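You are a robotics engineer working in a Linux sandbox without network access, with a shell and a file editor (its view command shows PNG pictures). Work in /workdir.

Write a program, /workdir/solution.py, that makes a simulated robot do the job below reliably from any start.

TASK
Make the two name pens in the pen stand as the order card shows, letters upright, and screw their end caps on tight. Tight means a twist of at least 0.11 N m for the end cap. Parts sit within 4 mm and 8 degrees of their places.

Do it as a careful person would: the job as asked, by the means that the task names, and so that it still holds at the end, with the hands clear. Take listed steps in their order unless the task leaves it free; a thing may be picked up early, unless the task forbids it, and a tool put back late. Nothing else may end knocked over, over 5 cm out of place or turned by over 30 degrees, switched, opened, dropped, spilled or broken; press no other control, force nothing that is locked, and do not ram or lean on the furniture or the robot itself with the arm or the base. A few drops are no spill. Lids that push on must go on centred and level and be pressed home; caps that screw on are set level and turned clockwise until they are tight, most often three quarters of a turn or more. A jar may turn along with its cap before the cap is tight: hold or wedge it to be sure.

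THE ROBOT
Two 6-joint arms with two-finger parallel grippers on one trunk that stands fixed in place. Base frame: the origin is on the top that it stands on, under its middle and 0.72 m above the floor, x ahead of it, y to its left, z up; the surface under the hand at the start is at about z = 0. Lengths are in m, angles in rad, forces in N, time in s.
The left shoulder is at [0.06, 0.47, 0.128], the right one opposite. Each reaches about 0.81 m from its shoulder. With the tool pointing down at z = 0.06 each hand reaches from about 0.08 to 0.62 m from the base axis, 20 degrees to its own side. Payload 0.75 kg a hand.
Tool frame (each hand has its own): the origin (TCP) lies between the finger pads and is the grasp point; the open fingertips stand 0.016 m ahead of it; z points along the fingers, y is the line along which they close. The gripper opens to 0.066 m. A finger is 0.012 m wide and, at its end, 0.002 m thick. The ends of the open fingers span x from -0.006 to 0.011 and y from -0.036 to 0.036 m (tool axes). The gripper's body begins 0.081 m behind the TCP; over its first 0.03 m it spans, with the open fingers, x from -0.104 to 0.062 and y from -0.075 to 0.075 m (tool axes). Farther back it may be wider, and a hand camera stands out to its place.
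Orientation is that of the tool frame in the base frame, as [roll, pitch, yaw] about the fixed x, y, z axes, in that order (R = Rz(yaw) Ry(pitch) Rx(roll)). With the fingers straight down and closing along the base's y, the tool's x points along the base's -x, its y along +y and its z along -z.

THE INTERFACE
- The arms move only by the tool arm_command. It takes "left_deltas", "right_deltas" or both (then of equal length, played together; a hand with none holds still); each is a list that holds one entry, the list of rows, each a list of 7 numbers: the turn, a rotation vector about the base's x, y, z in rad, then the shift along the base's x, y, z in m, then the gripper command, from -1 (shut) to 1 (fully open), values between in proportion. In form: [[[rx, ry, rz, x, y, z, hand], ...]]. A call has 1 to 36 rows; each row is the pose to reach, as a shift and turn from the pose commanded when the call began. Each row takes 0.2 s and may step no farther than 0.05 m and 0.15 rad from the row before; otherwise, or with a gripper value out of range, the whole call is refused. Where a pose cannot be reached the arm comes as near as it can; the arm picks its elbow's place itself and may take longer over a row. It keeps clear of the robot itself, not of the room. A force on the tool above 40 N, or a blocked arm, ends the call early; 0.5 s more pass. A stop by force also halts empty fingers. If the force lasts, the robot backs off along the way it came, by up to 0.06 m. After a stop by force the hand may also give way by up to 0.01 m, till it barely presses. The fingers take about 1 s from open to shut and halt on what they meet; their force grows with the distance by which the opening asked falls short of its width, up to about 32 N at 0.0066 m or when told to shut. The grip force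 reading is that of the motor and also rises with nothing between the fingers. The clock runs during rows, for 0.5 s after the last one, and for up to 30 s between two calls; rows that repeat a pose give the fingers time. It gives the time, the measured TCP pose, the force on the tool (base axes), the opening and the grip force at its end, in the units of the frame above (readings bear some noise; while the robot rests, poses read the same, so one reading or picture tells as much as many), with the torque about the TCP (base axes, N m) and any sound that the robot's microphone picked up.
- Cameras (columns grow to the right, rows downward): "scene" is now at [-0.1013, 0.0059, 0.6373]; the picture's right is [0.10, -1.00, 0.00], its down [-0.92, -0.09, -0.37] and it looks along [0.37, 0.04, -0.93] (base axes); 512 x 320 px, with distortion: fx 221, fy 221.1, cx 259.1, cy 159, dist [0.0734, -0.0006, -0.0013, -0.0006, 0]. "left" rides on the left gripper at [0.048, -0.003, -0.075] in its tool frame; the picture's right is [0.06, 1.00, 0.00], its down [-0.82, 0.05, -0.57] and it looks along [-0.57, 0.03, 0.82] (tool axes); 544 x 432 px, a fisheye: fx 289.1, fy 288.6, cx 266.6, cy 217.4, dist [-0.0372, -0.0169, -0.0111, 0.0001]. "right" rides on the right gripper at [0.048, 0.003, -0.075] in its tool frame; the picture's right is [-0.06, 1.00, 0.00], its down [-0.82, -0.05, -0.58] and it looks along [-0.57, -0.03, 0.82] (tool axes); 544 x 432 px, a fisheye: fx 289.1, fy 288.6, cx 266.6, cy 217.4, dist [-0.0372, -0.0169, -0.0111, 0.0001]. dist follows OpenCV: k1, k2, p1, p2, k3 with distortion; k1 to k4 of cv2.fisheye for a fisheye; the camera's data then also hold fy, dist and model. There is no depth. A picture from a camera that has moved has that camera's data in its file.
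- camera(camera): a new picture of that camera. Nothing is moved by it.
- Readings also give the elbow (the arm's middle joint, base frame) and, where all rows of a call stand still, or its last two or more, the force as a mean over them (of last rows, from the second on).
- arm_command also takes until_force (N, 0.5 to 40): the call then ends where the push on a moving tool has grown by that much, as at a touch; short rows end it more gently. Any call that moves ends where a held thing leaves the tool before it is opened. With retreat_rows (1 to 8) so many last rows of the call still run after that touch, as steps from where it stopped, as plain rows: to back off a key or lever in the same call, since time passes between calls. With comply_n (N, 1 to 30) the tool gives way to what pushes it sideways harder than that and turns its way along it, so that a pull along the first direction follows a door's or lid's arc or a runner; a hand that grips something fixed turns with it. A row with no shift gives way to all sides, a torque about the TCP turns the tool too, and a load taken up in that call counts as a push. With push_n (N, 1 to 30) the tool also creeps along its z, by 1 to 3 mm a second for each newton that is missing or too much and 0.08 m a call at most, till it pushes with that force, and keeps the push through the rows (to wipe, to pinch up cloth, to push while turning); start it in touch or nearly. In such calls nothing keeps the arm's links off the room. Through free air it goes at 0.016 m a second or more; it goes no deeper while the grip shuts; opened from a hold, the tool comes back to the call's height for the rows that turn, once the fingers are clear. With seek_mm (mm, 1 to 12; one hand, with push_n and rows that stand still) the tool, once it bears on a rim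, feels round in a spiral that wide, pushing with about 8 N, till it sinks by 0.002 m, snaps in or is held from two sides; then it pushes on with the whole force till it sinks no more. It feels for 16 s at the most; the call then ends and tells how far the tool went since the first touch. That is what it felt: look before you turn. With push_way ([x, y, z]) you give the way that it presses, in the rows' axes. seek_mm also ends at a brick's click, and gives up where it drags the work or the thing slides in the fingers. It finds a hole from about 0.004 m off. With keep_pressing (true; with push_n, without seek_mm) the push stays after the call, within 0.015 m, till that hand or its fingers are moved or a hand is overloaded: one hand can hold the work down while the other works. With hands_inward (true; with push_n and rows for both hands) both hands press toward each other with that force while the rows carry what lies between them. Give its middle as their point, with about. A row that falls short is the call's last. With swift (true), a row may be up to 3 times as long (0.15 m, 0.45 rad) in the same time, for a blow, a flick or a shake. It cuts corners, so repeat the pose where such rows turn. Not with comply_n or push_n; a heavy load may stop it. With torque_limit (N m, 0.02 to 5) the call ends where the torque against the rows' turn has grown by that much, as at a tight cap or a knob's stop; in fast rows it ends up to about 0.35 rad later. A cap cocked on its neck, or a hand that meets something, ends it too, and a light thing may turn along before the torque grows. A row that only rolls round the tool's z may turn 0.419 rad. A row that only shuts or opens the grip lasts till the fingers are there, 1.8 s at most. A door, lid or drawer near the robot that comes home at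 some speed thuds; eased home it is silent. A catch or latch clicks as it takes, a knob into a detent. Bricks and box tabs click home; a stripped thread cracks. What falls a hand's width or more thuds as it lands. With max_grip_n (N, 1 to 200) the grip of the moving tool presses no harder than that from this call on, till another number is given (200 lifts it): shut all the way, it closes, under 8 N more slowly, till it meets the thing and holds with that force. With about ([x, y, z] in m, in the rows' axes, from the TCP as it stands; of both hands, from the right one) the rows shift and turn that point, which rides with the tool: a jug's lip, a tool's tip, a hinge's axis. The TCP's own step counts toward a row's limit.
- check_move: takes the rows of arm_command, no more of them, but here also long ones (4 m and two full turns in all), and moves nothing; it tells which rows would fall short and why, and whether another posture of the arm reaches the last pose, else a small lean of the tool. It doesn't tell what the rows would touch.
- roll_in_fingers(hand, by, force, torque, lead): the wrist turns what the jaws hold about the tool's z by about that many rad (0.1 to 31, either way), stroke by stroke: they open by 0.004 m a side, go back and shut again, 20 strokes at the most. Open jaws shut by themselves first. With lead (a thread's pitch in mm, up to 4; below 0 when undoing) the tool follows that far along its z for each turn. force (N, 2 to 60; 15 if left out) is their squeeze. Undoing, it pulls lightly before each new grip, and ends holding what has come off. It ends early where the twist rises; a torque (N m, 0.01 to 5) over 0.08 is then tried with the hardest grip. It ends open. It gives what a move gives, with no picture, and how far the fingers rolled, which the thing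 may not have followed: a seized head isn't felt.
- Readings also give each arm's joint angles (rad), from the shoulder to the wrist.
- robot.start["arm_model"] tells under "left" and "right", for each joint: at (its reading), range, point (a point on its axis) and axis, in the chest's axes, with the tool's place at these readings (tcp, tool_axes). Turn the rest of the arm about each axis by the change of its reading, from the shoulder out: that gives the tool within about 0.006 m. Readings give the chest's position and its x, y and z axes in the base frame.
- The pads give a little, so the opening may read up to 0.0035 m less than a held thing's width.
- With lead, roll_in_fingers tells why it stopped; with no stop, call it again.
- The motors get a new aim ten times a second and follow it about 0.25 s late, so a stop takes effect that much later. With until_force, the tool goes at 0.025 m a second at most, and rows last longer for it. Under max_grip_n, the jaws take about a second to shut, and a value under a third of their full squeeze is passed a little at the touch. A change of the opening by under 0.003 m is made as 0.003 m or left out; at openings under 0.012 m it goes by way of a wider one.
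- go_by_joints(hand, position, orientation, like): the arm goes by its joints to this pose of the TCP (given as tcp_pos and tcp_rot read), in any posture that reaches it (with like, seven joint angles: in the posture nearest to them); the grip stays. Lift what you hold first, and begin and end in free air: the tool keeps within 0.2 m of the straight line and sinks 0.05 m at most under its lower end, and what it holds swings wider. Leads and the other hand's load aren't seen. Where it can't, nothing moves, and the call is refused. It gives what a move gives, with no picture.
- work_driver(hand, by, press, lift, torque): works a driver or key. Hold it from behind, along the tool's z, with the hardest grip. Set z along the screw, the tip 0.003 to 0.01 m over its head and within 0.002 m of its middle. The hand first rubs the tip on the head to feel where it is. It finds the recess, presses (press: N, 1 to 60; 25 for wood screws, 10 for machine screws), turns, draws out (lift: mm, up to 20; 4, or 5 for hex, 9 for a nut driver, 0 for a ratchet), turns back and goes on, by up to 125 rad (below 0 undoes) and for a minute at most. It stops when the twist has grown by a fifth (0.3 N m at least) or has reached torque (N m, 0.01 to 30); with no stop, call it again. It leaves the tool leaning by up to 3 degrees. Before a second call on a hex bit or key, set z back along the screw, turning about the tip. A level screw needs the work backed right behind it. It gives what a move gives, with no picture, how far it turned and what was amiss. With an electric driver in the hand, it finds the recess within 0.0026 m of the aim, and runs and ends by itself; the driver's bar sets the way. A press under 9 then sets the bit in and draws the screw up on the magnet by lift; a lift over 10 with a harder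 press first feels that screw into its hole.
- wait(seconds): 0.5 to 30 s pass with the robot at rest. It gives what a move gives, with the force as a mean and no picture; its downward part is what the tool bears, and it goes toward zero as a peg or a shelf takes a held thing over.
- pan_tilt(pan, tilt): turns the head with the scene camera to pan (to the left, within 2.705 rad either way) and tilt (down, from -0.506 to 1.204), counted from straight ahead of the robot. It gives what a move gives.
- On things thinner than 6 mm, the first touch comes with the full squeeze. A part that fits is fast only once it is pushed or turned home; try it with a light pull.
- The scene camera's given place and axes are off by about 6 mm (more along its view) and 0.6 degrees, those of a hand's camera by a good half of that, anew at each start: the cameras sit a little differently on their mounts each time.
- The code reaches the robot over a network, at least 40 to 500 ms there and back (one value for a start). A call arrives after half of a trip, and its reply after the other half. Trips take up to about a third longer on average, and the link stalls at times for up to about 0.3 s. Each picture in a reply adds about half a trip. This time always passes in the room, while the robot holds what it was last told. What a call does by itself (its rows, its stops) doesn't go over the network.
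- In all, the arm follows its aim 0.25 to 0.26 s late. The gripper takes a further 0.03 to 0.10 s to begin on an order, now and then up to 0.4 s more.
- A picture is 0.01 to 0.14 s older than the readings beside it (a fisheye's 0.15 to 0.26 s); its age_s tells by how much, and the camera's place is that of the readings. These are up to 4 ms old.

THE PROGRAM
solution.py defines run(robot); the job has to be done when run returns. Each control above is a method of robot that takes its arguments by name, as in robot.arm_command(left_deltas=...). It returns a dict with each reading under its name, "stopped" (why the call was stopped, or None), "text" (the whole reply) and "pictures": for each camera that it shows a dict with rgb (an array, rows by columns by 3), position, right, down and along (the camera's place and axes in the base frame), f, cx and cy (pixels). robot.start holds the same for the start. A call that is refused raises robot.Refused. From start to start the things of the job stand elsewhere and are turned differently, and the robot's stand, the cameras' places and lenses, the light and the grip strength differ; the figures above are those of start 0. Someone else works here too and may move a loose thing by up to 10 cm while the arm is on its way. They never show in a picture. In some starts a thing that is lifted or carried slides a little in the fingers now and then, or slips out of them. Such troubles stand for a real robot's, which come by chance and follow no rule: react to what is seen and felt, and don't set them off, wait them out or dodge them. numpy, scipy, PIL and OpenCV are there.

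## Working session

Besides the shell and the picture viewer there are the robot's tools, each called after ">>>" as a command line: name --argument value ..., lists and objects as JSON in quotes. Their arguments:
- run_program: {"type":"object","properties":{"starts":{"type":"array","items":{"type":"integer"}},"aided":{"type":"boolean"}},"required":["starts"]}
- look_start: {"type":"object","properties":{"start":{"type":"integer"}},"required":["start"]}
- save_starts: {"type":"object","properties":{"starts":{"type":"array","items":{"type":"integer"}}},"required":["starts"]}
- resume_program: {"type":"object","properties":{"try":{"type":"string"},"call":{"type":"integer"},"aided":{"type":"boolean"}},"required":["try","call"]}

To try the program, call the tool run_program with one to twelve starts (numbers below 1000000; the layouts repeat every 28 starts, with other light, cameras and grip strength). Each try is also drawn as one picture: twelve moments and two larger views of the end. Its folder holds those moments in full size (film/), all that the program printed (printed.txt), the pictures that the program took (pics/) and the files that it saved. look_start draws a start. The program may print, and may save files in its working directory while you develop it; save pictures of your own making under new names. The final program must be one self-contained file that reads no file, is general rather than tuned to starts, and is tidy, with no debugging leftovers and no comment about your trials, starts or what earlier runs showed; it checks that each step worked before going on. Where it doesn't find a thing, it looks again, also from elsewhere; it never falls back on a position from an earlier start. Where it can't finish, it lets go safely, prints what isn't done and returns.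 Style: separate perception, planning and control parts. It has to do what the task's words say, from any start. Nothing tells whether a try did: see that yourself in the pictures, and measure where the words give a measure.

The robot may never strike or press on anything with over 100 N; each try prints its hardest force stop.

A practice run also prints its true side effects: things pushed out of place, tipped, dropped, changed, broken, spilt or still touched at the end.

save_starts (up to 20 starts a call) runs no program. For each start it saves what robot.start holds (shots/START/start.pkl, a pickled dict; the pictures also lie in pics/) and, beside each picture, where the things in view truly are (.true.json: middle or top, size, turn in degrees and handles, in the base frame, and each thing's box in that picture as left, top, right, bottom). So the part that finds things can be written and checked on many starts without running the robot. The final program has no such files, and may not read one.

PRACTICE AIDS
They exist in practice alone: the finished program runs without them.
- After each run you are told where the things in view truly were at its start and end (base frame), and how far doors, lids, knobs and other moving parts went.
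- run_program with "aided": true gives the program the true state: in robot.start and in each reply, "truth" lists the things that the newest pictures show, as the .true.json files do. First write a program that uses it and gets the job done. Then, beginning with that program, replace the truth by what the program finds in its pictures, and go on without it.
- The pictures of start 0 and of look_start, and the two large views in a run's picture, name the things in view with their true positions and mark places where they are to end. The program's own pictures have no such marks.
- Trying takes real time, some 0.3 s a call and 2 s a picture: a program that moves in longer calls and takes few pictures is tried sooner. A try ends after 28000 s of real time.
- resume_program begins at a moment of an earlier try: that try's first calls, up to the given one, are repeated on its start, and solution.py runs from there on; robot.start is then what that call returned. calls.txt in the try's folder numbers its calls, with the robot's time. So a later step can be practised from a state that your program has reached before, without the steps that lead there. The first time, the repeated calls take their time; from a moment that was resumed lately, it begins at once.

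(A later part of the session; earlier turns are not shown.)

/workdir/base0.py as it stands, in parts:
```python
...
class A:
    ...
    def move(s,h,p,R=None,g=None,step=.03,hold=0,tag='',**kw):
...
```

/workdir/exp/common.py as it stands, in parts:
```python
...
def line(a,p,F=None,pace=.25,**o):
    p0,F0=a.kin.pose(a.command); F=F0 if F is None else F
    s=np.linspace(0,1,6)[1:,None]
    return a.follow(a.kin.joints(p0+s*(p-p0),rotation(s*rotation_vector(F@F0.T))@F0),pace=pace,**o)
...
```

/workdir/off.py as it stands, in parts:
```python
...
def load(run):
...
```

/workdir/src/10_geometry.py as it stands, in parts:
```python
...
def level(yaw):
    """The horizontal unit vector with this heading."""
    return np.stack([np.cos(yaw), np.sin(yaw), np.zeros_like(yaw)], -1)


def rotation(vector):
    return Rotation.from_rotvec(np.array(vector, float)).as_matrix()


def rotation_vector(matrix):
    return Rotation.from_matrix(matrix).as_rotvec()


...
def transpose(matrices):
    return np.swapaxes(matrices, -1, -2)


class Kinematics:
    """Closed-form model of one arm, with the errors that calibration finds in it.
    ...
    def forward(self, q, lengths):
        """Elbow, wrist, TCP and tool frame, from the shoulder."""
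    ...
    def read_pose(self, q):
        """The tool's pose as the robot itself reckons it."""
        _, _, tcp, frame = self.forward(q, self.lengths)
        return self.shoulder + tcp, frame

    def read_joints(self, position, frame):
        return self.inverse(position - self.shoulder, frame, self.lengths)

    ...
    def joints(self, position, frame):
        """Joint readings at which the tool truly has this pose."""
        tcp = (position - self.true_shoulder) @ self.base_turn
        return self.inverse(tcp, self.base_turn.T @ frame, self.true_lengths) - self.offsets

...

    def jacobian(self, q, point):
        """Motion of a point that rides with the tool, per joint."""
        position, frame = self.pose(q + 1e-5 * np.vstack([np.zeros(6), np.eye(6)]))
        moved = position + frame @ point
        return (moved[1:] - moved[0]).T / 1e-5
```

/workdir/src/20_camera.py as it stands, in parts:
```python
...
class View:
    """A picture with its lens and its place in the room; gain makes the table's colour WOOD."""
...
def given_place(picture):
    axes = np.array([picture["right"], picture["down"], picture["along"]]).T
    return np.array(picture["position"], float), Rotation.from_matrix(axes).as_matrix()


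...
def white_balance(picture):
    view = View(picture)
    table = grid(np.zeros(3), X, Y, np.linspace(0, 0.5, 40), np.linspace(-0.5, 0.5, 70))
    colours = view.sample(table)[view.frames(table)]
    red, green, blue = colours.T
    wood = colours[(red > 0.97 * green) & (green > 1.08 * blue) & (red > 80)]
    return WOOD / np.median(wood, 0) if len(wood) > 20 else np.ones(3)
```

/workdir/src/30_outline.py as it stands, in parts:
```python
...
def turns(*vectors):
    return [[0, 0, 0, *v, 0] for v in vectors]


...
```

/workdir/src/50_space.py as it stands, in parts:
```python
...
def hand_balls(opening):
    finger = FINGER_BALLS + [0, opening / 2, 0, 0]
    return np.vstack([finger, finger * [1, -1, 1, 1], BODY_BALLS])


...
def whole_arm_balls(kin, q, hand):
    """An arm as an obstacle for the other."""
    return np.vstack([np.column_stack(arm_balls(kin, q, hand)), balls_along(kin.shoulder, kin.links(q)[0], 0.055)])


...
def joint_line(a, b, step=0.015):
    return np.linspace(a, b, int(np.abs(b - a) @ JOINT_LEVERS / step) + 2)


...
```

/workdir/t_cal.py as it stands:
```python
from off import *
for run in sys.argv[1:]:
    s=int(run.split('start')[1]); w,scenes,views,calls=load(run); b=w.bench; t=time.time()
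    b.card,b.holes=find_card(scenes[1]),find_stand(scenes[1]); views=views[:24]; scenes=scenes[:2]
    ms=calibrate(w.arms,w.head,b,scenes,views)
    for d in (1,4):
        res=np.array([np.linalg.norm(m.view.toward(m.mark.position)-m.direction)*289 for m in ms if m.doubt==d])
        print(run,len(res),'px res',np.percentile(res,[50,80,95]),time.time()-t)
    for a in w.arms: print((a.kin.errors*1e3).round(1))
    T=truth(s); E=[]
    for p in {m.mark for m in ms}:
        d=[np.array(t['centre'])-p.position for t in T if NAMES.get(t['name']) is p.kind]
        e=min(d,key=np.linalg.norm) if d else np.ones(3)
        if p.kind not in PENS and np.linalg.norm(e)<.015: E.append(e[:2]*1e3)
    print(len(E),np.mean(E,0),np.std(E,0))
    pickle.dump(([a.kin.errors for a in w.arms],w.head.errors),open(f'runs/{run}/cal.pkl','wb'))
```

```bash
cd /workdir && df -h /workdir | tail -1 && cat > src/60_arm.py <<'E'


# ============================================================================
# Control
# ============================================================================


class Trouble(Exception):
    """A step did not work."""


class Stopped(Trouble):
    """The robot ended a move early."""


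class Head:
    """The scene camera."""

    ERROR_SPREAD = np.repeat([0.007, 0.012], 3)

    def __init__(self, robot, start):
        self.robot, self.errors = robot, np.zeros(6)
        self.gain = white_balance(start["pictures"]["scene"])

    def camera_pose(self, given):
        frame = rotation(given[..., 3:])
        return given[..., :3] + frame @ self.errors[:3], frame @ rotation(self.errors[3:])

    def look(self):
        return self.view_of(self.robot.camera(camera="scene")["pictures"]["scene"])

    def view_of(self, picture):
        position, frame = given_place(picture)
        return View(picture, self.gain, self, np.concatenate([position, rotation_vector(frame)]))


class Arm:
    """One arm with its gripper and camera, commanded through its joints."""

    FULL_OPENING = 0.066
    FRICTION = np.array([0.003, 0.009, 0.008, 0.004, 0.004, 0.004])    # by which a moving joint trails its command
    FINE_JOINTS = [1, 3, 4]

    def __init__(self, robot, side, start):
        self.robot, self.side = robot, side
        self.kin = Kinematics(start["arm_model"][side], np.array(start["chest position"]))
        self.take_readings(start)
        self.command, self.grip, self.hold = None, 1.0, None
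        self.gain, self.lens = white_balance(start["pictures"][side]), View(start["pictures"][side])
        tcp, tool = self.kin.read_pose(self.q)
        self.mount = (self.lens.position - tcp) @ tool, tool.T @ self.lens.frame
        self.fingertips = self.partner = None

    # ---- state

    def take_readings(self, reply):
        frame = Rotation.from_euler("xyz", reply[self.side + "_tcp_rot"]).as_matrix()
        self.q = self.kin.read_joints(np.array(reply[self.side + "_tcp_pos"]), frame)
        self.opening = reply[self.side + "_grip_width"]
        return reply

    def pose(self):
        return self.kin.pose(self.q)

    def point(self, local):
        position, frame = self.pose()
        return position + frame @ local

    def camera_in_hand(self):
        return self.mount[0] + self.kin.errors[:3], self.mount[1] @ rotation(self.kin.errors[3:6])

    def camera_pose(self, q):
        (position, frame), (shift, turn) = self.kin.pose(q), self.camera_in_hand()
        return position + frame @ shift, frame @ turn

    def look(self):
        return self.view_of(self.take_readings(self.robot.camera(camera=self.side))["pictures"][self.side])

    def view_of(self, picture):
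        position, frame = given_place(picture)
        tool = frame @ self.mount[1].T
        return View(picture, self.gain, self, self.kin.read_joints(position - tool @ self.mount[0], tool))

    def hand(self):
        """Balls that cover the hand and what it holds, in the tool's frame."""
        balls = hand_balls(max(self.opening, (self.grip + 1) / 2 * self.FULL_OPENING))
        return np.vstack([balls, self.hold.balls()]) if self.hold else balls

    def whole_balls(self, q=None):
        return whole_arm_balls(self.kin, self.q if q is None else q, self.hand())

    # ---- motion

    def send(self, rows, **options):
        rows = np.column_stack([rows, np.full(len(rows), self.grip)])
        reply = self.take_readings(self.robot.arm_command(**{self.side + "_deltas": [rows.tolist()]}, **options))
        if reply["stopped"]:
            self.command = self.partner.command = None
            raise Stopped(reply["stopped"])

    def known_command(self):
        """The commanded posture; a stop leaves it unknown, and the robot's own joint move sets it anew."""
        if self.command is None:
            q = self.q - self.kin.sag(self.q)
            position, frame = self.kin.read_pose(q)
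            self.take_readings(self.robot.go_by_joints(
                hand=self.side, position=position.tolist(), orientation=Rotation.from_matrix(frame).as_euler("xyz").tolist(),
                like=np.insert(q * self.kin.signs, 2, 0).tolist()))
            self.command = q
        return self.command

    def play(self, commands, **options):
        """Command one posture per row."""
        for first in range(0, len(commands), 36):
            part = np.array(commands[first:first + 36])
            (origin, frame), (positions, frames) = self.kin.read_pose(self.known_command()), self.kin.read_pose(part)
            self.send(np.column_stack([rotation_vector(frames @ frame.T), positions - origin]), **options)
            self.command = part[-1]

    def follow(self, chain, pace, rest=1):
        """Run along straight joint lines through these postures, at a share of full speed."""
        if not np.isfinite(chain).all():
            raise Trouble(f"the {self.side} arm cannot reach there")
        dense = np.vstack([joint_line(a, b, 0.002)[1:] for a, b in zip([self.q, *chain], chain)])
        ways = np.tanh(np.diff(dense, axis=0, prepend=[self.q]) / 0.0006)
        dense = np.vstack([self.known_command(), dense - self.kin.sag(dense) + self.FRICTION * ways])
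        positions, frames = self.kin.read_pose(dense)
        steps = np.maximum(np.linalg.norm(np.diff(positions, axis=0), axis=1) / 0.045,
                           np.linalg.norm(rotation_vector(frames[1:] @ transpose(frames[:-1])), axis=1) / 0.135)
        steps = np.maximum(steps, np.abs(np.diff(dense, axis=0)).max(1) / 0.2)
        gone = np.concatenate([[0], np.cumsum(steps / pace + 1e-9)])
        marks = np.linspace(0, gone[-1], int(gone[-1]) + 2)[1:]
        rows = np.column_stack([np.interp(marks, gone, joint) for joint in dense.T])
        self.play([*rows] + [rows[-1]] * rest)

    def glide(self, position, frame=None, pace=0.25):
        """Take the tool there on a straight line."""
        start, start_frame = self.pose()
        shares = np.linspace(0, 1, int(np.linalg.norm(position - start) / 0.012) + 2)[1:, None]
        turn = np.zeros(3) if frame is None else rotation_vector(frame @ start_frame.T)
        self.follow(self.kin.joints(start + shares * (position - start), rotation(shares * turn) @ start_frame), pace)

    def shift(self, by, pace=0.35):
        self.glide(self.pose()[0] + by, pace=pace)

    def dip_way(self, point):
        """How a point of the tool moves, per unit of height, when the shoulder alone turns."""
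        way = self.kin.jacobian(self.q, point)[:, 1]
        return way / way[2]

    def nudge(self, point, shift):
        """A small step by wrist and shoulder; the other joints are relaxed, so that friction holds them."""
        slopes, step = self.kin.jacobian(self.q, point)[:, self.FINE_JOINTS], np.zeros(6)
        wanted_step = np.linalg.solve(slopes, shift)
        worthwhile = np.abs(wanted_step) * np.linalg.norm(slopes, axis=0) > [0.001, 0.00025, 0.00025]
        step[self.FINE_JOINTS] = np.clip(wanted_step * worthwhile, -0.08, 0.08)
        aim = self.q - self.kin.sag(self.q) + step
        self.play([aim + self.FRICTION * np.sign(step)] * 2 + [aim])

    def centre(self, point, goal, tolerance, hover=0.0, tries=10):
        """Bring a point of the tool to hover over the goal, on the line along which it dips."""
        for _ in range(tries):
            miss = goal + hover * self.dip_way(point) - self.point(point)
            if np.linalg.norm(miss - miss[2] * self.dip_way(point)) < tolerance and abs(miss[2]) < 0.0015:
                return
            self.nudge(point, miss)

    def dip(self, point, depth):
        """Lower a point of the tool by the shoulder alone."""
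        self.nudge(point, -depth * self.dip_way(point))

    def twist(self, angle, step=0.4, **options):
        """Turn the wrist to this angle."""
        start = self.known_command()
        shares = np.linspace(0, 1, int(abs(angle - start[5]) / step) + 2)[1:, None]
        self.play(start + shares * np.eye(6)[5] * (angle - start[5]), **options)

    def ask_opening(self, opening):
        """The fingers go there with the next move."""
        self.grip = float(np.clip(2 * opening / self.FULL_OPENING - 1, -1, 1))

    def set_opening(self, opening):
        self.ask_opening(opening)
        self.send(np.zeros((1, 6)))
E
python3 - <<'E'
import re
p='src/10_geometry.py'; s=open(p).read()
s=s.replace('''    def jacobian(self, q, point):''','''    def sag(self, q):
        """How far the soft joints give under the arm's own weight."""
        elbow, wrist, tcp, _ = self.forward(q, self.lengths)
        out, sag = level(q[..., 0]), np.zeros(np.shape(q))
        on_elbow = ((1.3 * (wrist - elbow) + 0.35 * (tcp - wrist)) * out).sum(-1)
        sag[..., 1] = 0.003 + 0.015 * (on_elbow + 2.2 * (elbow * out).sum(-1))
        sag[..., 2] = 0.022 * on_elbow
        sag[..., 3] = -0.008 * np.sin(q[..., 3]) * np.sin(q[..., 4]) * np.sin(q[..., 1] + q[..., 2])
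        return sag

    def jacobian(self, q, point):''')
open(p,'w').write(s)
E
grep -n "calibrate\|holes\|add_parts" t_cal.py; cat runs/038_start3/calls.txt | tail -3; sed -n 1,3p runs/038_start3/printed.txt; python3 -c "
import pickle;s,c=pickle.load(open('runs/038_start3/calls.pkl','rb'))
print([k for k in c[-2][2]],c[-2][0]); print([k for k in c[5][2]],c[5][0])"
```

```text
/dev/vda        252G  2.0G   80G   3% /
4:    b.card,b.holes=find_card(scenes[1]),find_stand(scenes[1]); views=views[:24]; scenes=scenes[:2]
5:    ms=calibrate(w.arms,w.head,b,scenes,views)
56 126.4 s arm_command
57 126.6 s camera
58 132.2 s arm_command
58 79.83372259140015
['stopped', 'text', 'taken', 'truth', 'pictures'] camera
['stopped', 'text', 't', 'left_tcp_pos', 'left_tcp_rot', 'left_contact_force', 'left_mean force', 'left_torque', 'left_grip_width', 'left_grip_force', 'left_joint angles', 'left_elbow', 'right_tcp_pos', 'right_tcp_rot', 'right_contact_force', 'right_mean force', 'right_torque', 'right_grip_width', 'right_grip_force', 'right_joint angles', 'right_elbow', "left joints allow a turn about the tool's z of", 'chest position', 'chest axes', 'head pan, tilt', 'truth', 'pictures'] arm_command
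```

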